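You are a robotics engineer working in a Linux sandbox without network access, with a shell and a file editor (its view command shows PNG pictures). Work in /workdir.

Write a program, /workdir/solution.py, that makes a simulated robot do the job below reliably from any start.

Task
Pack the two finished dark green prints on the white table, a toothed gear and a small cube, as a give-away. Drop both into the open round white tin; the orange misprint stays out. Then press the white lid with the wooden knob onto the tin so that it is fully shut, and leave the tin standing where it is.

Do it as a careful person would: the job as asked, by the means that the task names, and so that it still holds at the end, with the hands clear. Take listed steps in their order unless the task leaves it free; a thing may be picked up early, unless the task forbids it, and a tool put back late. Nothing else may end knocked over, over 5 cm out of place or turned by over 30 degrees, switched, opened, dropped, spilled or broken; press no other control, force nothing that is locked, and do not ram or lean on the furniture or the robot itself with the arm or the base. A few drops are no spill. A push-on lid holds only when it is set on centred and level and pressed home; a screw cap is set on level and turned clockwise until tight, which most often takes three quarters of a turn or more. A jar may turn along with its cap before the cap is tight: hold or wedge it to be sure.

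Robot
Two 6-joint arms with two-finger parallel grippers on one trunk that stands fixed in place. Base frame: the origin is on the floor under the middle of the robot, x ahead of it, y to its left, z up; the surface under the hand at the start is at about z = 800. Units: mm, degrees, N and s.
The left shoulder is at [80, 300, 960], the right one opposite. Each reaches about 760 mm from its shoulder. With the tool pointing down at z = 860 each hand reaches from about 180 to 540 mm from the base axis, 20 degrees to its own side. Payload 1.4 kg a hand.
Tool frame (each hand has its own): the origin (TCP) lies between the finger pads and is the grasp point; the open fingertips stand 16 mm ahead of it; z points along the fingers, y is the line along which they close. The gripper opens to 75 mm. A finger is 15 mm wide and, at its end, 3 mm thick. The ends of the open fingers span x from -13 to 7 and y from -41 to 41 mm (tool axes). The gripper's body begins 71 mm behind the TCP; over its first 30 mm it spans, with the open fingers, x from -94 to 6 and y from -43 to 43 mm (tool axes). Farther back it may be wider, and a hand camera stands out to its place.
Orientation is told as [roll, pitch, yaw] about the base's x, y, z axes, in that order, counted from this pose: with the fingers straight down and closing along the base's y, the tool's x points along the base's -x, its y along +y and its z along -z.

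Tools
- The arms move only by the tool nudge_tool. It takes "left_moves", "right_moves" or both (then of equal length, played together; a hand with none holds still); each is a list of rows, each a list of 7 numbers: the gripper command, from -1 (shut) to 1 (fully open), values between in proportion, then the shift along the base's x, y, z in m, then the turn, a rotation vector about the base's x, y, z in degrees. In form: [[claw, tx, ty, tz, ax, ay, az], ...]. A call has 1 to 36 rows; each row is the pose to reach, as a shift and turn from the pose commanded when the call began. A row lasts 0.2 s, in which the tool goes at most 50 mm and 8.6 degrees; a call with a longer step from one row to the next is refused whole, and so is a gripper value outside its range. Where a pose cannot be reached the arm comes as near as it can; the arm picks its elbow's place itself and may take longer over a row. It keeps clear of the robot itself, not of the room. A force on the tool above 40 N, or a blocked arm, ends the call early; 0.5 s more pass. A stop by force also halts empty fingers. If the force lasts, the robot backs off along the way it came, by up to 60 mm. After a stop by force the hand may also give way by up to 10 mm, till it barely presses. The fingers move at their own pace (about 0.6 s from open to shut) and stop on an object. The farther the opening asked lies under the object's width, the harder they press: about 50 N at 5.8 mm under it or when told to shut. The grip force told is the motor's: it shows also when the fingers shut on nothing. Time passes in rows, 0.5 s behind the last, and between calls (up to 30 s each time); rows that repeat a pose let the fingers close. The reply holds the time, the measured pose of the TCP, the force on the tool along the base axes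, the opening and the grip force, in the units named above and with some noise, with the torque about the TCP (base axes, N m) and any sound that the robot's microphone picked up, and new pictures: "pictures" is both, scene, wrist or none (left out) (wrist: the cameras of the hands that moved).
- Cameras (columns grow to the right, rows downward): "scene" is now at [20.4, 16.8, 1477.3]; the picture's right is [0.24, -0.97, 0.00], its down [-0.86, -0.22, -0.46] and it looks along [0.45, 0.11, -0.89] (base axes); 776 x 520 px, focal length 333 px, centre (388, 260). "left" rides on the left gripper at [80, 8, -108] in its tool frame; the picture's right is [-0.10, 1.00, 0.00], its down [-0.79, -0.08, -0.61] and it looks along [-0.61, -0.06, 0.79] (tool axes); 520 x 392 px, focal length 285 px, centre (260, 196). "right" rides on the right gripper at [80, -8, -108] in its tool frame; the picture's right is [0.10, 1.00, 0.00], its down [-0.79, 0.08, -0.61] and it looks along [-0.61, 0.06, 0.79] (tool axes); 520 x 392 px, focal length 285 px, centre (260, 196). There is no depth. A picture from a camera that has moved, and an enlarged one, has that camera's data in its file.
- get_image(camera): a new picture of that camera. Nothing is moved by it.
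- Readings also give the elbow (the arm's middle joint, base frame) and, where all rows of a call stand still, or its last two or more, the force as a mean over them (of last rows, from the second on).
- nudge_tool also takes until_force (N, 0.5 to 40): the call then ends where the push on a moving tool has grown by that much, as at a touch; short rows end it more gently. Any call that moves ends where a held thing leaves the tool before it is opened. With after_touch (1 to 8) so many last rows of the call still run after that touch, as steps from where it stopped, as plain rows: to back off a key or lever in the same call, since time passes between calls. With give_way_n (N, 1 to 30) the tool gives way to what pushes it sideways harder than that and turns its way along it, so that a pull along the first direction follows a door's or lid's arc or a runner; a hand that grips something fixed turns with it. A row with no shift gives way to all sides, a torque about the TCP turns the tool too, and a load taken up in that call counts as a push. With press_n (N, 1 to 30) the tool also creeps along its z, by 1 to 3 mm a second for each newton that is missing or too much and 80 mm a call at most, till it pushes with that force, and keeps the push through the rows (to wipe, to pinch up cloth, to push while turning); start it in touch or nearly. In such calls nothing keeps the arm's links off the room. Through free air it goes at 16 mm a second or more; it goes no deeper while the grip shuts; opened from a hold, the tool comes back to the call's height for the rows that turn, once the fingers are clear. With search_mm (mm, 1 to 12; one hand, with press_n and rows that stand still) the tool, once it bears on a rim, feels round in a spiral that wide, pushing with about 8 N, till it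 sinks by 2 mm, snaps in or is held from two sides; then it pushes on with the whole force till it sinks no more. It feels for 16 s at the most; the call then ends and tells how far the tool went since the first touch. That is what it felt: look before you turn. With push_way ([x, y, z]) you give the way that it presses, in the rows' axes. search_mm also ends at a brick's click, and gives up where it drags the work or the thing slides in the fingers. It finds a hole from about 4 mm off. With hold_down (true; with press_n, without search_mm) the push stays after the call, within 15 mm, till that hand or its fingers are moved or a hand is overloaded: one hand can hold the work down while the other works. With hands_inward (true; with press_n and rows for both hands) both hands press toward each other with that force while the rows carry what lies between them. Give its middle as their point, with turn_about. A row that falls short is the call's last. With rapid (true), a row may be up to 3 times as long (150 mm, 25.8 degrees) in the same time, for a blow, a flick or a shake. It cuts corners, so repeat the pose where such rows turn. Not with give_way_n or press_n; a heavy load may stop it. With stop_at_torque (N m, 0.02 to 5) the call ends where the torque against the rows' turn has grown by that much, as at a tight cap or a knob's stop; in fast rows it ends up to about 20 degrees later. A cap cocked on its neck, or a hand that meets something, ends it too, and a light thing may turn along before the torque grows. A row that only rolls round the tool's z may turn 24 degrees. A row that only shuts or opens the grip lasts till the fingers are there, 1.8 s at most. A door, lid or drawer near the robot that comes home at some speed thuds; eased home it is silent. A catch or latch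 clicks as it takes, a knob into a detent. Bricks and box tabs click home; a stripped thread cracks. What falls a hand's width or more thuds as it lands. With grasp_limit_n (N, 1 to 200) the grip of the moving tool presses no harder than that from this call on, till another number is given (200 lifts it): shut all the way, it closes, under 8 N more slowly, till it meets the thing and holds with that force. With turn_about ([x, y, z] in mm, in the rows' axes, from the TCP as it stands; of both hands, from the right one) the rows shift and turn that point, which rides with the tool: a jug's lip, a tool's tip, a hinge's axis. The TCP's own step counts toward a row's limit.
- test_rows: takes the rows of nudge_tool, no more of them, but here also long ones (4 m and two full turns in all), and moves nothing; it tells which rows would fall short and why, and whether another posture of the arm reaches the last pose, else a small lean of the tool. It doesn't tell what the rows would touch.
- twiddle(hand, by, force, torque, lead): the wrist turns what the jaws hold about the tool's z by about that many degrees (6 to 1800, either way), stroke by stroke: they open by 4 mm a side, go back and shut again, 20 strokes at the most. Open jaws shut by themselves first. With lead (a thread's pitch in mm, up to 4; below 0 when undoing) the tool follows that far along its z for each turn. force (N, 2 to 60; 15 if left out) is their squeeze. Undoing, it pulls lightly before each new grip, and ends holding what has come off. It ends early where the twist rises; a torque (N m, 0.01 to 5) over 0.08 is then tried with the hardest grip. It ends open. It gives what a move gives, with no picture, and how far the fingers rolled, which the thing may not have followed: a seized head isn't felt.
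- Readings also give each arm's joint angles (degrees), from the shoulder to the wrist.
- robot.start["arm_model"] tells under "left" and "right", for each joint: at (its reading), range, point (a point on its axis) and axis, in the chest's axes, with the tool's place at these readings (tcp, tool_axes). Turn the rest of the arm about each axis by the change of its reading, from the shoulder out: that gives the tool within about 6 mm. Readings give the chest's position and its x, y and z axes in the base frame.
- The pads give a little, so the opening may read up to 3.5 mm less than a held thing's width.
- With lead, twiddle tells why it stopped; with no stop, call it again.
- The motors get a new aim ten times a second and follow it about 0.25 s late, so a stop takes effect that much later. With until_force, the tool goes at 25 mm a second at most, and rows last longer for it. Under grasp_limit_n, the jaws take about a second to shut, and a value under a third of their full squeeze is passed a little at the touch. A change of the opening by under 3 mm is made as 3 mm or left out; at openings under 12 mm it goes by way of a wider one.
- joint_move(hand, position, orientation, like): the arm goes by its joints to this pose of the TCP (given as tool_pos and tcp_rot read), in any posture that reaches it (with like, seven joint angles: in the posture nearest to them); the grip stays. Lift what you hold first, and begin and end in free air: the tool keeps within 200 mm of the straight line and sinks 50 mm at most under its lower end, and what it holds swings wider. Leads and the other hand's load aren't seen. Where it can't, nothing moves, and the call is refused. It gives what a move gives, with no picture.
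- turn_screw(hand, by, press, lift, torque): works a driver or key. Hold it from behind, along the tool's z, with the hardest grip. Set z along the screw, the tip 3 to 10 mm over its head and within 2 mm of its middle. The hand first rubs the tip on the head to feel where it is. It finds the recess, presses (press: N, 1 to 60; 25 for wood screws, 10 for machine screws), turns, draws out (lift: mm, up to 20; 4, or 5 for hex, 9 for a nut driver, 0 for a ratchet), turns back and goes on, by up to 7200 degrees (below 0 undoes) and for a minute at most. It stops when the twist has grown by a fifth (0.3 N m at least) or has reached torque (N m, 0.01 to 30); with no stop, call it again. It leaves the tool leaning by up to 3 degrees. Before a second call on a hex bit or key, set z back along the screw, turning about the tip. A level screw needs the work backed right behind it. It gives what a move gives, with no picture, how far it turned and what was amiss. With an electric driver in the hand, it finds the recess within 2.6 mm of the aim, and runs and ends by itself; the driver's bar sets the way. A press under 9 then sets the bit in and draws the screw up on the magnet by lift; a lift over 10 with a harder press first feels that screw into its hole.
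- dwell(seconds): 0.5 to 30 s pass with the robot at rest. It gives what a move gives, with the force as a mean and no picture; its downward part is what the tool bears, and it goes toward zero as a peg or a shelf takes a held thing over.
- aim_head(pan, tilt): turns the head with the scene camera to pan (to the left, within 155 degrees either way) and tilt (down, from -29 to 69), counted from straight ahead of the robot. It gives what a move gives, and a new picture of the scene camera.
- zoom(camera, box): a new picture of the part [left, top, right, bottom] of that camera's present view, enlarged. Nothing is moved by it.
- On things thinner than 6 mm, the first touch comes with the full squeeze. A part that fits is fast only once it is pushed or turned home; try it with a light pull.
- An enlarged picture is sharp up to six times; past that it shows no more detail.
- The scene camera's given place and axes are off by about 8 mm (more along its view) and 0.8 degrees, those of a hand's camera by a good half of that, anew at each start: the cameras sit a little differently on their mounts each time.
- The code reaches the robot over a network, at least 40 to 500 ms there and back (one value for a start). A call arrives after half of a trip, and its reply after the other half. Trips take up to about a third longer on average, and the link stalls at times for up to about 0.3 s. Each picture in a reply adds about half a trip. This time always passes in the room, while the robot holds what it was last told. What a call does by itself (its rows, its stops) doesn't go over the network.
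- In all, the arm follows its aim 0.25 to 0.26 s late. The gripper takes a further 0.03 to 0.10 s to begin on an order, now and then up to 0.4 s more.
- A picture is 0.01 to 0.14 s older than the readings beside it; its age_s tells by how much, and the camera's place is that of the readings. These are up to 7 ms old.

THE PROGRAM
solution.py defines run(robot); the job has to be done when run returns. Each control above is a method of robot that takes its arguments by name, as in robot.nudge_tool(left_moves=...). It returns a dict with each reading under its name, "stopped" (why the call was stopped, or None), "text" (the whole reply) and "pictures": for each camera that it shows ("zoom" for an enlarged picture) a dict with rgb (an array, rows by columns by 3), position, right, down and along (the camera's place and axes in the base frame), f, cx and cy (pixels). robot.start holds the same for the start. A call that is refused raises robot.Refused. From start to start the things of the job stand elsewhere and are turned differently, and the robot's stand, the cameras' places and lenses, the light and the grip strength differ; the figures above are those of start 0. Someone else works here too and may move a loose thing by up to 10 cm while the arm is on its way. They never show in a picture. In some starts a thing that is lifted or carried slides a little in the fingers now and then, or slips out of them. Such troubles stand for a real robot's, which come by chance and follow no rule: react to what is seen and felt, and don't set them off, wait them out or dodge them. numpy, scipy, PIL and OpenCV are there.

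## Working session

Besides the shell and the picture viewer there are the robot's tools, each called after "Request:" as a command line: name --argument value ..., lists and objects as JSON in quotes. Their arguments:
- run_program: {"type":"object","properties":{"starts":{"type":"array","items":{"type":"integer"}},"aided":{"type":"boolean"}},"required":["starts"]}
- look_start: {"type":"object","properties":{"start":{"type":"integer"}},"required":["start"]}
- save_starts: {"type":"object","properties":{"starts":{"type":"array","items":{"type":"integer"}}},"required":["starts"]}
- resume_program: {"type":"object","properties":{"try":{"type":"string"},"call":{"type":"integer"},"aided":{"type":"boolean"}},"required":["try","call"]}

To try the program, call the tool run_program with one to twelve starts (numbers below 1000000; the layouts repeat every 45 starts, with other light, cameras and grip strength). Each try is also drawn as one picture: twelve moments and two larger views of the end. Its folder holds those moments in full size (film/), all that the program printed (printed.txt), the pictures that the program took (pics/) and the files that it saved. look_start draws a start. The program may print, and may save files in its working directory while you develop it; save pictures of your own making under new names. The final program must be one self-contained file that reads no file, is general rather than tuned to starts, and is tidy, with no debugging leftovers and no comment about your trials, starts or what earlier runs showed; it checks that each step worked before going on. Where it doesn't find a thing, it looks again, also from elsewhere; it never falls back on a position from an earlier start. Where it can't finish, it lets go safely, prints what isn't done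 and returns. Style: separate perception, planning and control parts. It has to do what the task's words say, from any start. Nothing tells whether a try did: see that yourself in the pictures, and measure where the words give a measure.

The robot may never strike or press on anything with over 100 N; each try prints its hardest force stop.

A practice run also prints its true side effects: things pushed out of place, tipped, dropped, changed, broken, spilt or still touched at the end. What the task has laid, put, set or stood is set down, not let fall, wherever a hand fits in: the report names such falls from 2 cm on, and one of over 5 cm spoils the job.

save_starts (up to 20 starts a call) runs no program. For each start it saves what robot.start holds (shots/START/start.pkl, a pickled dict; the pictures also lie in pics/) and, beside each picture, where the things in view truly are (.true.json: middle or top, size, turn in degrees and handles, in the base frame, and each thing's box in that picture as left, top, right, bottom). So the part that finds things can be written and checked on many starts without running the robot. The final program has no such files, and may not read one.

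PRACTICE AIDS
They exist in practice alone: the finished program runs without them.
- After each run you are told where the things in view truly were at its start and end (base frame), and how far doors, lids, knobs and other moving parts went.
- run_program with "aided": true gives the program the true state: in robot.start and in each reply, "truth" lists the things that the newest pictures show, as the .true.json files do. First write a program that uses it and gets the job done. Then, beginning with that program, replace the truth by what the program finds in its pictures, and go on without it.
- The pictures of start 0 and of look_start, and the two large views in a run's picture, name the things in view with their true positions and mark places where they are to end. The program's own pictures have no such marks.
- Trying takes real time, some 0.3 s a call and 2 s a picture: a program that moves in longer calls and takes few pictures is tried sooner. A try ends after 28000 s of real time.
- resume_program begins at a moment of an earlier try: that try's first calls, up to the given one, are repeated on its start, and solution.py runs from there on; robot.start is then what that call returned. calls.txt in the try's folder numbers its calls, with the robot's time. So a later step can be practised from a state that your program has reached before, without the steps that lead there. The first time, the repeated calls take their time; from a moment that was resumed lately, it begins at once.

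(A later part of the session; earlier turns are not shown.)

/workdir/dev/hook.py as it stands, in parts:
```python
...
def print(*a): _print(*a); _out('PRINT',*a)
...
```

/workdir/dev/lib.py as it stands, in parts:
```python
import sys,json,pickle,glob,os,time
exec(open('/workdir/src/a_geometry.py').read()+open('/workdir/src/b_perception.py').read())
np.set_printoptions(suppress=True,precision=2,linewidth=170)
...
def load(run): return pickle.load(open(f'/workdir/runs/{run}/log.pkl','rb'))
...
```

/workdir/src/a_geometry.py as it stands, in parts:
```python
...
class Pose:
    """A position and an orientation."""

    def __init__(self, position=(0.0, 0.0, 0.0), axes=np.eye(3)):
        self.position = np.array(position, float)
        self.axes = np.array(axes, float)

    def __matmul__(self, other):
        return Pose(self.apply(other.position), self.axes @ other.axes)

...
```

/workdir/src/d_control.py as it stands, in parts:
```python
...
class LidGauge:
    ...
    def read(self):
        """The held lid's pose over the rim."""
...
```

```bash
cd /workdir && ls runs/027_start4064 runs/027_start4064/pics | head -50; tail -5 runs/027_start4064/calls.txt | cut -c1-200; grep -c thud runs/027*/calls.txt
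```

```text
runs/027_start4064:
calls.txt
film
film.png
pics
printed.txt
solution.py

runs/027_start4064/pics:
000_left.json
000_left.png
000_right.json
000_right.png
000_scene.json
000_scene.png
006_scene.json
006_scene.png
007_zoom.json
007_zoom.png
008_zoom.json
008_zoom.png
009_zoom.json
009_zoom.png
010_zoom.json
010_zoom.png
011_zoom.json
011_zoom.png
014_zoom.json
014_zoom.png
015_zoom.json
015_zoom.png
016_zoom.json
016_zoom.png
020_zoom.json
020_zoom.png
026_zoom.json
026_zoom.png
029_zoom.json
029_zoom.png
036_zoom.json
036_zoom.png
040_zoom.json
040_zoom.png
041_zoom.json
041_zoom.png
042_zoom.json
042_zoom.png
043_zoom.json
043_zoom.png
046_zoom.json
104 205.1 s nudge_tool
105 205.4 s zoom
106 211.8 s nudge_tool
107 214.0 s nudge_tool
108 219.4 s nudge_tool
runs/027_start4052/calls.txt:0
runs/027_start4053/calls.txt:0
runs/027_start4058/calls.txt:0
runs/027_start4063/calls.txt:0
runs/027_start4064/calls.txt:0
runs/027_start4066/calls.txt:0
runs/027_start4074/calls.txt:0
runs/027_start4076/calls.txt:0
runs/027_start4080/calls.txt:0
runs/027_start4084/calls.txt:0
runs/027_start4087/calls.txt:0
runs/027_start4093/calls.txt:0
```

```bash
cd /workdir && cat runs/027_start4064/pics/007_zoom.json | head -c 600; echo; cat > dev/endsheet.py <<'EOF'
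import sys,glob,json,cv2,numpy as np
exec(open('/workdir/src/a_geometry.py').read())
side=[];top=[]
for d in sorted(glob.glob('runs/'+sys.argv[1])):
    Z=sorted(glob.glob(d+'/pics/*_zoom.png'))
    def lab(f,size):
        im=cv2.resize(cv2.imread(f),size,interpolation=cv2.INTER_AREA); cv2.putText(im,d.split('start')[1],(4,18),0,0.6,(0,255,0),2); return im
    im=cv2.imread(Z[-1]); cv2.imwrite('/tmp/r.png',cv2.rotate(im,cv2.ROTATE_180)); side.append(lab('/tmp/r.png',(360,271)))
    J=[(f,json.load(open(f[:-3]+'json'))) for f in Z]
    H=[(f,j) for f,j in J if j['position'][2]>1400]
    fmin=min(j['f'] for f,j in H); top.append(lab([f for f,j in H if j['f']<fmin*1.1][-1],(480,322)))
def sheet(ims,n,name):
    while len(ims)%n: ims.append(ims[0]*0)
    cv2.imwrite(name,np.vstack([np.hstack(ims[i:i+n]) for i in range(0,len(ims),n)]))
sheet(side,4,'pics/end_side.png'); sheet(top,3,'pics/end_top.png')
EOF
python3 dev/endsheet.py '027*'
```

```text
{"position": [32.1, 0.1, 1487.1], "right": [0.0014, -1.0, 0.0], "down": [-0.8192, -0.0012, -0.5735], "along": [0.5735, 0.0008, -0.8192], "f": 612.5, "cx": 402.8, "cy": 246.2, "age_s": 0.034}
```

View /workdir/pics/end_side.png

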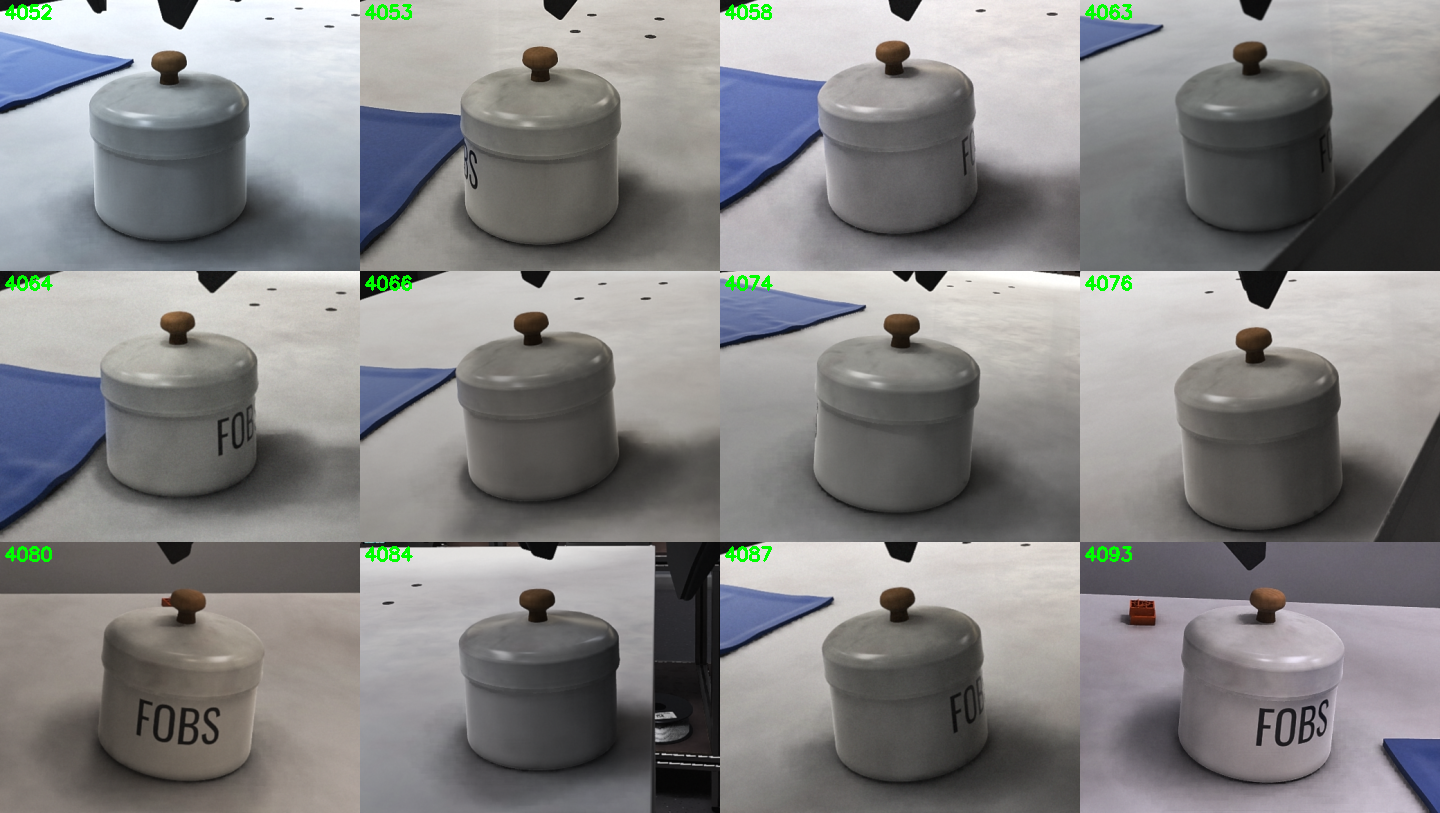

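View /workdir/pics/end_top.png

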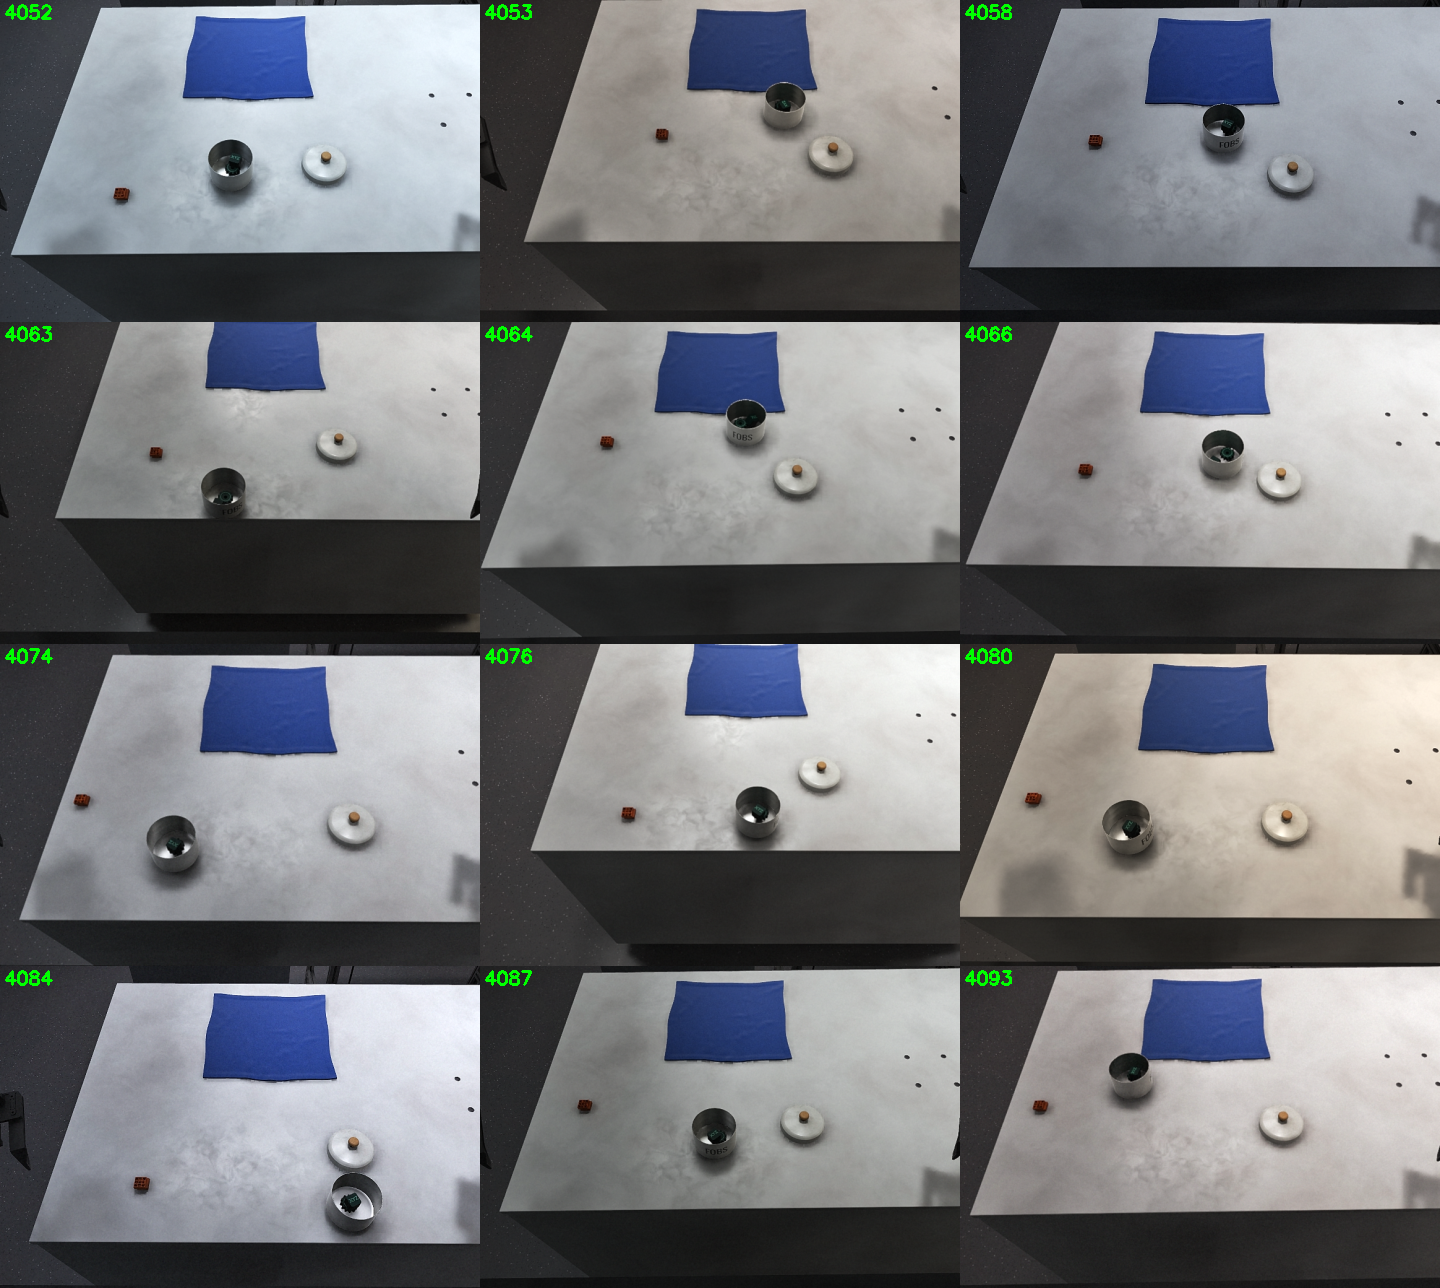

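Request:
run_program --starts '[4050,4051,4054,4055,4056,4057,4059,4060,4061,4062,4065]'

```text
start 4050: the program ran to its end; ended at 175 s after 96 calls; force stops 0; side effects: none; picture: runs/028_start4050/film.png
truly, at the start (base frame, mm): printed gear middle [382.0, 347.0, 805.0], turned 19.0 degrees; gift tin middle [477.0, -11.0, 830.0], turned -15.0 degrees; test block middle [599.0, 91.0, 810.0], turned 126.0 degrees; misprinted test block middle [499.0, 320.0, 807.0], turned 90.0 degrees; lid middle [440.0, -160.0, 822.0], turned 90.0 degrees
truly, at the end (base frame, mm): printed gear middle [477.0, -16.0, 809.0], turned -40.0 degrees; gift tin middle [477.0, -11.0, 830.0], turned -16.0 degrees; misprinted test block middle [499.0, 320.0, 807.0], turned 90.0 degrees; lid middle [477.0, -11.0, 868.0], turned 102.0 degrees
Both prints are packed and the tin is shut.

start 4051: the program ran to its end; ended at 167 s after 98 calls; force stops 0; side effects: none; picture: runs/028_start4051/film.png
truly, at the start (base frame, mm): printed gear middle [441.0, 254.0, 805.0], turned 98.0 degrees; gift tin middle [462.0, 47.0, 830.0], turned 177.0 degrees; test block middle [604.0, 112.0, 810.0], turned 91.0 degrees; misprinted test block middle [499.0, 222.0, 807.0], turned 90.0 degrees; lid middle [440.0, -160.0, 822.0], turned 90.0 degrees
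truly, at the end (base frame, mm): printed gear middle [469.0, 44.0, 809.0], turned 75.0 degrees; gift tin middle [463.0, 47.0, 830.0], turned 177.0 degrees; misprinted test block middle [499.0, 222.0, 807.0], turned 90.0 degrees; lid middle [463.0, 47.0, 868.0], turned 113.0 degrees
Both prints are packed and the tin is shut.

start 4054: the program ran to its end; ended at 196 s after 101 calls; force stops 0; side effects: none; picture: runs/028_start4054/film.png
truly, at the start (base frame, mm): printed gear middle [454.0, 134.0, 805.0], turned -106.0 degrees; gift tin middle [478.0, -71.0, 830.0], turned -4.0 degrees; test block middle [573.0, 74.0, 810.0], turned 107.0 degrees; misprinted test block middle [492.0, 212.0, 807.0], turned 90.0 degrees; lid middle [590.0, -210.0, 822.0], turned 90.0 degrees
truly, at the end (base frame, mm): printed gear middle [483.0, -67.0, 809.0], turned -124.0 degrees; gift tin middle [478.0, -71.0, 830.0], turned -4.0 degrees; test block middle [464.0, -89.0, 815.0], turned 117.0 degrees; misprinted test block middle [492.0, 212.0, 807.0], turned 90.0 degrees; lid middle [478.0, -71.0, 868.0], turned 110.0 degrees
Both prints are packed and the tin is shut.

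start 4055: the program ran to its end; ended at 156 s after 85 calls; force stops 0; side effects: none; picture: runs/028_start4055/film.png
truly, at the start (base frame, mm): printed gear middle [314.0, 71.0, 805.0], turned 107.0 degrees; gift tin middle [431.0, 7.0, 830.0], turned 158.0 degrees; test block middle [514.0, 20.0, 810.0], turned 177.0 degrees; misprinted test block middle [499.0, 212.0, 807.0], turned 90.0 degrees; lid middle [440.0, -160.0, 822.0], turned 90.0 degrees
truly, at the end (base frame, mm): gift tin middle [431.0, 7.0, 830.0], turned 158.0 degrees; test block middle [429.0, 7.0, 825.0], turned 141.0 degrees; misprinted test block middle [499.0, 212.0, 807.0], turned 90.0 degrees; lid middle [431.0, 7.0, 868.0], turned 109.0 degrees
Both prints are packed and the tin is shut.

start 4056: the program ran to its end; ended at 160 s after 92 calls; force stops 0; side effects: none; picture: runs/028_start4056/film.png
truly, at the start (base frame, mm): printed gear middle [438.0, 110.0, 805.0], turned -152.0 degrees; gift tin middle [422.0, -84.0, 830.0], turned 10.0 degrees; test block middle [563.0, 11.0, 810.0], turned -23.0 degrees; misprinted test block middle [440.0, 262.0, 807.0], turned 90.0 degrees; lid middle [540.0, -160.0, 822.0], turned 90.0 degrees
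truly, at the end (base frame, mm): printed gear middle [427.0, -90.0, 809.0], turned -169.0 degrees; gift tin middle [423.0, -86.0, 830.0], turned 10.0 degrees; test block middle [427.0, -92.0, 825.0], turned -46.0 degrees; misprinted test block middle [440.0, 262.0, 807.0], turned 90.0 degrees; lid middle [423.0, -86.0, 868.0], turned 103.0 degrees
Both prints are packed and the tin is shut.

start 4057: the program ran to its end; ended at 228 s after 124 calls; force stops 0; side effects: none; picture: runs/028_start4057/film.png
truly, at the start (base frame, mm): printed gear middle [370.0, 341.0, 805.0], turned -124.0 degrees; gift tin middle [447.0, 59.0, 830.0], turned 155.0 degrees; test block middle [590.0, 202.0, 810.0], turned -121.0 degrees; lid middle [490.0, -160.0, 822.0], turned 90.0 degrees
truly, at the end (base frame, mm): printed gear middle [453.0, 58.0, 809.0], turned -172.0 degrees; gift tin middle [448.0, 59.0, 830.0], turned 154.0 degrees; misprinted test block middle [549.0, 401.0, 807.0], turned 90.0 degrees; lid middle [448.0, 59.0, 868.0], turned 113.0 degrees
Both prints are packed and the tin is shut.

start 4059: the program ran to its end; ended at 227 s after 110 calls; force stops 0; side effects: none; picture: runs/028_start4059/film.png
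truly, at the start (base frame, mm): printed gear middle [437.0, 131.0, 805.0], turned 133.0 degrees; gift tin middle [450.0, -20.0, 830.0], turned 17.0 degrees; test block middle [448.0, 76.0, 810.0], turned -67.0 degrees; misprinted test block middle [483.0, 262.0, 807.0], turned 90.0 degrees; lid middle [540.0, -160.0, 822.0], turned 90.0 degrees
truly, at the end (base frame, mm): printed gear middle [456.0, -29.0, 809.0], turned 144.0 degrees; gift tin middle [450.0, -21.0, 830.0], turned 17.0 degrees; test block middle [464.0, -30.0, 825.0], turned -37.0 degrees; misprinted test block middle [483.0, 262.0, 807.0], turned 90.0 degrees; lid middle [450.0, -21.0, 868.0], turned 109.0 degrees
Both prints are packed and the tin is shut.

start 4060: the program ran to its end; ended at 161 s after 94 calls; force stops 0; side effects: none; picture: runs/028_start4060/film.png
truly, at the start (base frame, mm): printed gear middle [422.0, 191.0, 805.0], turned -61.0 degrees; gift tin middle [372.0, 52.0, 830.0], turned 87.0 degrees; test block middle [453.0, 123.0, 810.0], turned -98.0 degrees; misprinted test block middle [372.0, 262.0, 807.0], turned 90.0 degrees; lid middle [490.0, -160.0, 822.0], turned 90.0 degrees
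truly, at the end (base frame, mm): printed gear middle [378.0, 46.0, 809.0], turned -82.0 degrees; gift tin middle [373.0, 51.0, 830.0], turned 87.0 degrees; test block middle [375.0, 47.0, 825.0], turned -132.0 degrees; misprinted test block middle [372.0, 262.0, 807.0], turned 90.0 degrees; lid middle [373.0, 51.0, 868.0], turned 123.0 degrees
Both prints are packed and the tin is shut.

start 4061: the program ran to its end; ended at 166 s after 96 calls; force stops 0; side effects: none; picture: runs/028_start4061/film.png
truly, at the start (base frame, mm): printed gear middle [308.0, 224.0, 805.0], turned -124.0 degrees; gift tin middle [387.0, 59.0, 830.0], turned -143.0 degrees; test block middle [680.0, 236.0, 810.0], turned -128.0 degrees; misprinted test block middle [499.0, 304.0, 807.0], turned 90.0 degrees; lid middle [440.0, -160.0, 822.0], turned 90.0 degrees
truly, at the end (base frame, mm): printed gear middle [392.0, 53.0, 809.0], turned -146.0 degrees; gift tin middle [387.0, 59.0, 830.0], turned -143.0 degrees; test block middle [388.0, 57.0, 825.0], turned -132.0 degrees; misprinted test block middle [499.0, 304.0, 807.0], turned 90.0 degrees; lid middle [387.0, 59.0, 868.0], turned 116.0 degrees
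Both prints are packed and the tin is shut.

start 4062: the program ran to its end; ended at 193 s after 100 calls; force stops 0; side effects: none; picture: runs/028_start4062/film.png
truly, at the start (base frame, mm): printed gear middle [493.0, 228.0, 805.0], turned 121.0 degrees; gift tin middle [438.0, 44.0, 830.0], turned 92.0 degrees; test block middle [595.0, 85.0, 810.0], turned -146.0 degrees; lid middle [540.0, -160.0, 822.0], turned 90.0 degrees; misprinted test block middle [599.0, 340.0, 807.0], turned 90.0 degrees
truly, at the end (base frame, mm): printed gear middle [443.0, 38.0, 809.0], turned 96.0 degrees; gift tin middle [438.0, 43.0, 830.0], turned 92.0 degrees; misprinted test block middle [599.0, 340.0, 807.0], turned 90.0 degrees; lid middle [438.0, 43.0, 868.0], turned 115.0 degrees
Both prints are packed and the tin is shut.

start 4065: the program ran to its end; ended at 173 s after 108 calls; force stops 0; side effects: none; picture: runs/028_start4065/film.png
truly, at the start (base frame, mm): printed gear middle [396.0, 197.0, 805.0], turned -71.0 degrees; gift tin middle [483.0, 97.0, 830.0], turned -121.0 degrees; test block middle [509.0, 246.0, 810.0], turned 84.0 degrees; misprinted test block middle [499.0, 326.0, 807.0], turned 90.0 degrees; lid middle [440.0, -160.0, 822.0], turned 90.0 degrees
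truly, at the end (base frame, mm): printed gear middle [487.0, 89.0, 809.0], turned -85.0 degrees; gift tin middle [483.0, 95.0, 830.0], turned -122.0 degrees; test block middle [487.0, 90.0, 825.0], turned 59.0 degrees; misprinted test block middle [499.0, 326.0, 807.0], turned 90.0 degrees; lid middle [483.0, 95.0, 868.0], turned 112.0 degrees
Both prints are packed and the tin is shut.
```

Request:
run_program --starts '[4067,4068,4069,4070,4071,4072,4073,4075,4077,4078,4079]'

```text
start 4067: the program ran to its end; ended at 173 s after 96 calls; force stops 0; side effects: none; picture: runs/029_start4067/film.png
truly, at the start (base frame, mm): printed gear middle [572.0, 264.0, 805.0], turned -84.0 degrees; gift tin middle [402.0, 96.0, 830.0], turned 96.0 degrees; test block middle [484.0, 195.0, 810.0], turned 48.0 degrees; misprinted test block middle [499.0, 345.0, 807.0], turned 90.0 degrees; lid middle [440.0, -160.0, 822.0], turned 90.0 degrees
truly, at the end (base frame, mm): printed gear middle [408.0, 90.0, 809.0], turned -105.0 degrees; gift tin middle [403.0, 95.0, 830.0], turned 96.0 degrees; misprinted test block middle [499.0, 345.0, 807.0], turned 90.0 degrees; lid middle [403.0, 95.0, 868.0], turned 118.0 degrees
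Both prints are packed and the tin is shut.

start 4068: the program ran to its end; ended at 172 s after 99 calls; force stops 0; side effects: none; picture: runs/029_start4068/film.png
truly, at the start (base frame, mm): printed gear middle [393.0, 243.0, 805.0], turned 142.0 degrees; gift tin middle [388.0, -19.0, 830.0], turned 97.0 degrees; test block middle [303.0, 92.0, 810.0], turned -129.0 degrees; misprinted test block middle [321.0, 262.0, 807.0], turned 90.0 degrees; lid middle [440.0, -160.0, 822.0], turned 90.0 degrees
truly, at the end (base frame, mm): printed gear middle [390.0, -24.0, 809.0], turned 106.0 degrees; gift tin middle [388.0, -20.0, 830.0], turned 97.0 degrees; misprinted test block middle [321.0, 262.0, 807.0], turned 90.0 degrees; lid middle [388.0, -20.0, 868.0], turned 109.0 degrees
Both prints are packed and the tin is shut.

start 4069: the program ran to its end; ended at 193 s after 97 calls; force stops 0; side effects: none; picture: runs/029_start4069/film.png
truly, at the start (base frame, mm): printed gear middle [571.0, 208.0, 805.0], turned 16.0 degrees; gift tin middle [404.0, -8.0, 830.0], turned -99.0 degrees; test block middle [571.0, 74.0, 810.0], turned -167.0 degrees; misprinted test block middle [499.0, 324.0, 807.0], turned 90.0 degrees; lid middle [440.0, -160.0, 822.0], turned 90.0 degrees
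truly, at the end (base frame, mm): printed gear middle [411.0, -17.0, 809.0], turned -16.0 degrees; gift tin middle [405.0, -9.0, 830.0], turned -99.0 degrees; test block middle [389.0, 6.0, 815.0], turned -165.0 degrees; misprinted test block middle [499.0, 324.0, 807.0], turned 90.0 degrees; lid middle [405.0, -9.0, 868.0], turned 109.0 degrees
Both prints are packed and the tin is shut.

start 4070: the program ran to its end; ended at 178 s after 96 calls; force stops 0; side effects: none; picture: runs/029_start4070/film.png
truly, at the start (base frame, mm): printed gear middle [522.0, 209.0, 805.0], turned -33.0 degrees; gift tin middle [473.0, -17.0, 830.0], turned 140.0 degrees; test block middle [472.0, 158.0, 810.0], turned 82.0 degrees; misprinted test block middle [466.0, 262.0, 807.0], turned 90.0 degrees; lid middle [540.0, -160.0, 822.0], turned 90.0 degrees
truly, at the end (base frame, mm): printed gear middle [480.0, -23.0, 809.0], turned -64.0 degrees; gift tin middle [473.0, -18.0, 830.0], turned 140.0 degrees; test block middle [475.0, -24.0, 825.0], turned 51.0 degrees; misprinted test block middle [466.0, 262.0, 807.0], turned 90.0 degrees; lid middle [473.0, -18.0, 868.0], turned 108.0 degrees
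Both prints are packed and the tin is shut.

start 4071: the program ran to its end; ended at 192 s after 97 calls; force stops 0; side effects: none; picture: runs/029_start4071/film.png
truly, at the start (base frame, mm): printed gear middle [639.0, 277.0, 805.0], turned -70.0 degrees; gift tin middle [364.0, 76.0, 830.0], turned -50.0 degrees; test block middle [643.0, 165.0, 810.0], turned 25.0 degrees; misprinted test block middle [549.0, 325.0, 807.0], turned 90.0 degrees; lid middle [490.0, -160.0, 822.0], turned 90.0 degrees
truly, at the end (base frame, mm): printed gear middle [366.0, 74.0, 809.0], turned -109.0 degrees; gift tin middle [365.0, 76.0, 830.0], turned -50.0 degrees; misprinted test block middle [549.0, 325.0, 807.0], turned 90.0 degrees; lid middle [365.0, 76.0, 868.0], turned 121.0 degrees
Both prints are packed and the tin is shut.

start 4072: the program ran to its end; ended at 187 s after 97 calls; force stops 0; side effects: none; picture: runs/029_start4072/film.png
truly, at the start (base frame, mm): printed gear middle [495.0, 227.0, 805.0], turned -11.0 degrees; gift tin middle [356.0, -132.0, 830.0], turned 102.0 degrees; test block middle [503.0, 28.0, 810.0], turned 96.0 degrees; misprinted test block middle [427.0, 262.0, 807.0], turned 90.0 degrees; lid middle [490.0, -160.0, 822.0], turned 90.0 degrees
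truly, at the end (base frame, mm): printed gear middle [360.0, -139.0, 809.0], turned -56.0 degrees; gift tin middle [356.0, -133.0, 830.0], turned 102.0 degrees; test block middle [358.0, -134.0, 825.0], turned 117.0 degrees; misprinted test block middle [427.0, 262.0, 807.0], turned 90.0 degrees; lid middle [356.0, -133.0, 868.0], turned 101.0 degrees
Both prints are packed and the tin is shut.

start 4073: the program ran to its end; ended at 165 s after 94 calls; force stops 0; side effects: none; picture: runs/029_start4073/film.png
truly, at the start (base frame, mm): printed gear middle [323.0, 273.0, 805.0], turned 143.0 degrees; gift tin middle [538.0, 27.0, 830.0], turned -24.0 degrees; test block middle [352.0, 150.0, 810.0], turned -118.0 degrees; misprinted test block middle [450.0, 262.0, 807.0], turned 90.0 degrees; lid middle [440.0, -160.0, 822.0], turned 90.0 degrees
truly, at the end (base frame, mm): printed gear middle [552.0, 21.0, 809.0], turned 120.0 degrees; gift tin middle [538.0, 28.0, 830.0], turned -24.0 degrees; test block middle [551.0, 22.0, 825.0], turned -122.0 degrees; misprinted test block middle [450.0, 262.0, 807.0], turned 90.0 degrees
Both prints are packed and the tin is shut.

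start 4075: the program ran to its end; ended at 172 s after 89 calls; force stops 0; side effects: none; picture: runs/029_start4075/film.png
truly, at the start (base frame, mm): printed gear middle [536.0, 168.0, 805.0], turned 90.0 degrees; gift tin middle [452.0, 30.0, 830.0], turned 149.0 degrees; test block middle [621.0, 174.0, 810.0], turned 150.0 degrees; misprinted test block middle [549.0, 304.0, 807.0], turned 90.0 degrees; lid middle [490.0, -160.0, 822.0], turned 90.0 degrees
truly, at the end (base frame, mm): gift tin middle [454.0, 29.0, 830.0], turned 150.0 degrees; misprinted test block middle [549.0, 304.0, 807.0], turned 90.0 degrees; lid middle [454.0, 29.0, 868.0], turned 111.0 degrees
Both prints are packed and the tin is shut.

start 4077: the program ran to its end; ended at 184 s after 110 calls; force stops 0; side effects: none; picture: runs/029_start4077/film.png
truly, at the start (base frame, mm): printed gear middle [568.0, 211.0, 805.0], turned -71.0 degrees; gift tin middle [430.0, 106.0, 830.0], turned 32.0 degrees; test block middle [639.0, 125.0, 810.0], turned 26.0 degrees; lid middle [440.0, -260.0, 822.0], turned 90.0 degrees; misprinted test block middle [499.0, 266.0, 807.0], turned 90.0 degrees
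truly, at the end (base frame, mm): printed gear middle [434.0, 103.0, 809.0], turned -92.0 degrees; gift tin middle [430.0, 106.0, 830.0], turned 32.0 degrees; misprinted test block middle [499.0, 266.0, 807.0], turned 90.0 degrees; lid middle [430.0, 106.0, 868.0], turned 129.0 degrees
Both prints are packed and the tin is shut.

start 4078: the program ran to its end; ended at 226 s after 109 calls; force stops 0; side effects: none; picture: runs/029_start4078/film.png
truly, at the start (base frame, mm): printed gear middle [406.0, 274.0, 805.0], turned 61.0 degrees; gift tin middle [528.0, 59.0, 830.0], turned -166.0 degrees; test block middle [595.0, 182.0, 810.0], turned -111.0 degrees; misprinted test block middle [499.0, 365.0, 807.0], turned 90.0 degrees; lid middle [440.0, -160.0, 822.0], turned 90.0 degrees
truly, at the end (base frame, mm): printed gear middle [540.0, 54.0, 809.0], turned 44.0 degrees; gift tin middle [529.0, 59.0, 830.0], turned -166.0 degrees; misprinted test block middle [499.0, 365.0, 807.0], turned 90.0 degrees; lid middle [529.0, 59.0, 868.0], turned 111.0 degrees
Both prints are packed and the tin is shut.

start 4079: the program ran to its end; ended at 229 s after 132 calls; force stops 0; side effects: none; picture: runs/029_start4079/film.png
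truly, at the start (base frame, mm): printed gear middle [453.0, 39.0, 805.0], turned -97.0 degrees; gift tin middle [447.0, -152.0, 830.0], turned -124.0 degrees; test block middle [513.0, 55.0, 810.0], turned 153.0 degrees; misprinted test block middle [485.0, 212.0, 807.0], turned 90.0 degrees; lid middle [590.0, -210.0, 822.0], turned 90.0 degrees
truly, at the end (base frame, mm): gift tin middle [449.0, -153.0, 830.0], turned -123.0 degrees; test block middle [433.0, -172.0, 815.0], turned 147.0 degrees; lid middle [449.0, -153.0, 868.0], turned 99.0 degrees; misprinted test block middle [485.0, 212.0, 807.0], turned 90.0 degrees
Both prints are packed and the tin is shut.
```

Request:
run_program --starts '[4081,4082,4083,4085,4086,4088,4089,4090,4091,4092,4094]'

```text
start 4081: the program ran to its end; ended at 166 s after 103 calls; force stops 0; side effects: none; picture: runs/030_start4081/film.png
truly, at the start (base frame, mm): printed gear middle [431.0, 141.0, 805.0], turned 8.0 degrees; gift tin middle [364.0, -136.0, 830.0], turned 11.0 degrees; test block middle [610.0, 149.0, 810.0], turned 67.0 degrees; misprinted test block middle [435.0, 212.0, 807.0], turned 90.0 degrees; lid middle [490.0, -210.0, 822.0], turned 90.0 degrees
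truly, at the end (base frame, mm): printed gear middle [370.0, -149.0, 809.0], turned -24.0 degrees; gift tin middle [364.0, -138.0, 830.0], turned 11.0 degrees; misprinted test block middle [435.0, 212.0, 807.0], turned 90.0 degrees; lid middle [364.0, -138.0, 868.0], turned 108.0 degrees
Both prints are packed and the tin is shut.

start 4082: the program ran to its end; ended at 185 s after 101 calls; force stops 0; side effects: none; picture: runs/030_start4082/film.png
truly, at the start (base frame, mm): printed gear middle [366.0, 27.0, 805.0], turned 95.0 degrees; gift tin middle [312.0, -116.0, 830.0], turned 15.0 degrees; test block middle [513.0, 35.0, 810.0], turned -30.0 degrees; misprinted test block middle [384.0, 262.0, 807.0], turned 90.0 degrees; lid middle [440.0, -160.0, 822.0], turned 90.0 degrees
truly, at the end (base frame, mm): gift tin middle [312.0, -117.0, 830.0], turned 15.0 degrees; test block middle [310.0, -115.0, 825.0], turned -54.0 degrees; misprinted test block middle [384.0, 262.0, 807.0], turned 90.0 degrees; lid middle [312.0, -117.0, 868.0], turned 106.0 degrees
Both prints are packed and the tin is shut.

start 4083: the program ran to its end; ended at 187 s after 97 calls; force stops 0; side effects: none; picture: runs/030_start4083/film.png
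truly, at the start (base frame, mm): printed gear middle [351.0, 231.0, 805.0], turned -161.0 degrees; gift tin middle [460.0, 161.0, 830.0], turned -119.0 degrees; test block middle [549.0, 216.0, 810.0], turned 80.0 degrees; misprinted test block middle [499.0, 371.0, 807.0], turned 90.0 degrees; lid middle [440.0, -160.0, 822.0], turned 90.0 degrees
truly, at the end (base frame, mm): printed gear middle [466.0, 158.0, 809.0], turned -167.0 degrees; gift tin middle [460.0, 161.0, 830.0], turned -119.0 degrees; test block middle [472.0, 158.0, 825.0], turned 68.0 degrees; misprinted test block middle [499.0, 371.0, 807.0], turned 90.0 degrees; lid middle [460.0, 161.0, 868.0], turned 120.0 degrees
Both prints are packed and the tin is shut.

start 4085: the program ran to its end; ended at 238 s after 123 calls; force stops 0; side effects: none; picture: runs/030_start4085/film.png
truly, at the start (base frame, mm): printed gear middle [382.0, 62.0, 805.0], turned 18.0 degrees; gift tin middle [423.0, -51.0, 830.0], turned 0.0 degrees; test block middle [464.0, 165.0, 810.0], turned -27.0 degrees; misprinted test block middle [485.0, 262.0, 807.0], turned 90.0 degrees; lid middle [540.0, -160.0, 822.0], turned 90.0 degrees
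truly, at the end (base frame, mm): gift tin middle [424.0, -53.0, 830.0], turned -1.0 degrees; test block middle [423.0, -56.0, 825.0], turned -44.0 degrees; misprinted test block middle [485.0, 262.0, 807.0], turned 90.0 degrees; lid middle [424.0, -53.0, 868.0], turned 108.0 degrees
Both prints are packed and the tin is shut.

start 4086: the program ran to its end; ended at 166 s after 97 calls; force stops 0; side effects: none; picture: runs/030_start4086/film.png
truly, at the start (base frame, mm): printed gear middle [375.0, 183.0, 805.0], turned -86.0 degrees; gift tin middle [457.0, 60.0, 830.0], turned -62.0 degrees; test block middle [627.0, 124.0, 810.0], turned 111.0 degrees; lid middle [440.0, -260.0, 822.0], turned 90.0 degrees; misprinted test block middle [499.0, 291.0, 807.0], turned 90.0 degrees
truly, at the end (base frame, mm): printed gear middle [464.0, 55.0, 809.0], turned -107.0 degrees; gift tin middle [458.0, 60.0, 830.0], turned -62.0 degrees; misprinted test block middle [499.0, 291.0, 807.0], turned 90.0 degrees; lid middle [458.0, 60.0, 868.0], turned 126.0 degrees
Both prints are packed and the tin is shut.

start 4088: the program ran to its end; ended at 175 s after 105 calls; force stops 0; side effects: none; picture: runs/030_start4088/film.png
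truly, at the start (base frame, mm): printed gear middle [358.0, 178.0, 805.0], turned -58.0 degrees; gift tin middle [485.0, 4.0, 830.0], turned 83.0 degrees; test block middle [514.0, 137.0, 810.0], turned -37.0 degrees; misprinted test block middle [432.0, 262.0, 807.0], turned 90.0 degrees; lid middle [440.0, -160.0, 822.0], turned 90.0 degrees
truly, at the end (base frame, mm): printed gear middle [496.0, -2.0, 809.0], turned -70.0 degrees; gift tin middle [485.0, 4.0, 830.0], turned 83.0 degrees; test block middle [497.0, -3.0, 825.0], turned -33.0 degrees; misprinted test block middle [432.0, 262.0, 807.0], turned 90.0 degrees
Both prints are packed and the tin is shut.

start 4089: the program ran to its end; ended at 179 s after 98 calls; force stops 0; side effects: none; picture: runs/030_start4089/film.png
truly, at the start (base frame, mm): printed gear middle [360.0, 101.0, 805.0], turned -40.0 degrees; gift tin middle [411.0, -54.0, 830.0], turned -85.0 degrees; test block middle [457.0, 70.0, 810.0], turned -125.0 degrees; misprinted test block middle [386.0, 212.0, 807.0], turned 90.0 degrees; lid middle [490.0, -210.0, 822.0], turned 90.0 degrees
truly, at the end (base frame, mm): gift tin middle [412.0, -56.0, 830.0], turned -84.0 degrees; test block middle [414.0, -59.0, 825.0], turned -133.0 degrees; misprinted test block middle [386.0, 212.0, 807.0], turned 90.0 degrees; lid middle [412.0, -56.0, 868.0], turned 115.0 degrees
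Both prints are packed and the tin is shut.

start 4090: the program ran to its end; ended at 182 s after 105 calls; force stops 0; side effects: none; picture: runs/030_start4090/film.png
truly, at the start (base frame, mm): printed gear middle [401.0, 235.0, 805.0], turned 121.0 degrees; gift tin middle [468.0, 76.0, 830.0], turned -89.0 degrees; test block middle [633.0, 281.0, 810.0], turned -180.0 degrees; lid middle [440.0, -160.0, 822.0], turned 90.0 degrees; misprinted test block middle [547.0, 262.0, 807.0], turned 90.0 degrees
truly, at the end (base frame, mm): printed gear middle [473.0, 72.0, 809.0], turned 102.0 degrees; gift tin middle [469.0, 76.0, 830.0], turned -89.0 degrees; test block middle [466.0, 75.0, 825.0], turned 150.0 degrees; misprinted test block middle [547.0, 262.0, 807.0], turned 90.0 degrees; lid middle [469.0, 76.0, 868.0], turned 110.0 degrees
Both prints are packed and the tin is shut.

start 4091: the program ran to its end; ended at 195 s after 111 calls; force stops 0; side effects: none; picture: runs/030_start4091/film.png
truly, at the start (base frame, mm): printed gear middle [405.0, 112.0, 805.0], turned 28.0 degrees; gift tin middle [529.0, -13.0, 830.0], turned -57.0 degrees; test block middle [607.0, 115.0, 810.0], turned -161.0 degrees; misprinted test block middle [549.0, 296.0, 807.0], turned 90.0 degrees; lid middle [490.0, -160.0, 822.0], turned 90.0 degrees
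truly, at the end (base frame, mm): printed gear middle [550.0, 2.0, 809.0], turned -3.0 degrees; gift tin middle [530.0, -12.0, 830.0], turned -57.0 degrees; misprinted test block middle [549.0, 296.0, 807.0], turned 90.0 degrees
Both prints are packed and the tin is shut.

start 4092: the program ran to its end; ended at 193 s after 107 calls; force stops 0; side effects: none; picture: runs/030_start4092/film.png
truly, at the start (base frame, mm): printed gear middle [313.0, 72.0, 805.0], turned 80.0 degrees; gift tin middle [402.0, -63.0, 830.0], turned 5.0 degrees; test block middle [518.0, 104.0, 810.0], turned -47.0 degrees; lid middle [440.0, -210.0, 822.0], turned 90.0 degrees; misprinted test block middle [332.0, 212.0, 807.0], turned 90.0 degrees
truly, at the end (base frame, mm): gift tin middle [402.0, -63.0, 830.0], turned 5.0 degrees; test block middle [403.0, -63.0, 825.0], turned -45.0 degrees; misprinted test block middle [332.0, 212.0, 807.0], turned 90.0 degrees; lid middle [402.0, -63.0, 868.0], turned 112.0 degrees
Both prints are packed and the tin is shut.

start 4094: the program ran to its end; ended at 213 s after 124 calls; force stops 0; side effects: none; picture: runs/030_start4094/film.png
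truly, at the start (base frame, mm): printed gear middle [545.0, 139.0, 805.0], turned 53.0 degrees; gift tin middle [442.0, -8.0, 830.0], turned 154.0 degrees; test block middle [605.0, 46.0, 810.0], turned -62.0 degrees; misprinted test block middle [515.0, 262.0, 807.0], turned 90.0 degrees; lid middle [540.0, -160.0, 822.0], turned 90.0 degrees
truly, at the end (base frame, mm): gift tin middle [443.0, -10.0, 830.0], turned 154.0 degrees; test block middle [423.0, 4.0, 818.0], turned -50.0 degrees; misprinted test block middle [515.0, 262.0, 807.0], turned 90.0 degrees; lid middle [443.0, -10.0, 868.0], turned 112.0 degrees
Both prints are packed and the tin is shut.
```

```bash
cd /workdir && python3 - <<'EOF'
import glob,json,cv2,numpy as np
side=[];top=[]
for d in sorted(glob.glob('runs/02[789]*')+glob.glob('runs/030*')):
    Z=sorted(glob.glob(d+'/pics/*_zoom.png')); J=[(f,json.load(open(f[:-3]+'json'))) for f in Z]
    H=[(f,j) for f,j in J if j['position'][2]>1400]; fmin=min(j['f'] for f,j in H); W=[f for f,j in H if j['f']<fmin*1.1]
    n=len(open(d+'/calls.txt').read().splitlines()); last=int(W[-1].split('/')[-1][:3])
    if len(W)!=3 or n>111: print(d,'surveys',len(W),'calls before the lid',last,'for the lid',n-last)
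    if '027' in d[:9]: continue
    def lab(im,size):
        im=cv2.resize(im,size,interpolation=cv2.INTER_AREA); cv2.putText(im,d.split('start')[1],(4,16),0,0.5,(0,255,0),2); return im
    side.append(lab(cv2.rotate(cv2.imread(Z[-1]),cv2.ROTATE_180),(250,188))); top.append(lab(cv2.imread(W[-1])[:440],(400,227)))
def sheet(ims,n,name):
    while len(ims)%n: ims.append(ims[0]*0)
    cv2.imwrite(name,np.vstack([np.hstack(ims[i:i+n]) for i in range(0,len(ims),n)]))
sheet(side,6,'pics/end_side2.png'); sheet(top,5,'pics/end_top2.png')
EOF
md5sum solution.py runs/030_start4094/solution.py
```

```text
runs/028_start4057 surveys 3 calls before the lid 67 for the lid 57
runs/029_start4079 surveys 3 calls before the lid 67 for the lid 65
runs/030_start4085 surveys 3 calls before the lid 76 for the lid 47
runs/030_start4094 surveys 3 calls before the lid 75 for the lid 49
bbc40088d161365892f384a20fdf4017  solution.py
bbc40088d161365892f384a20fdf4017  runs/030_start4094/solution.py
```

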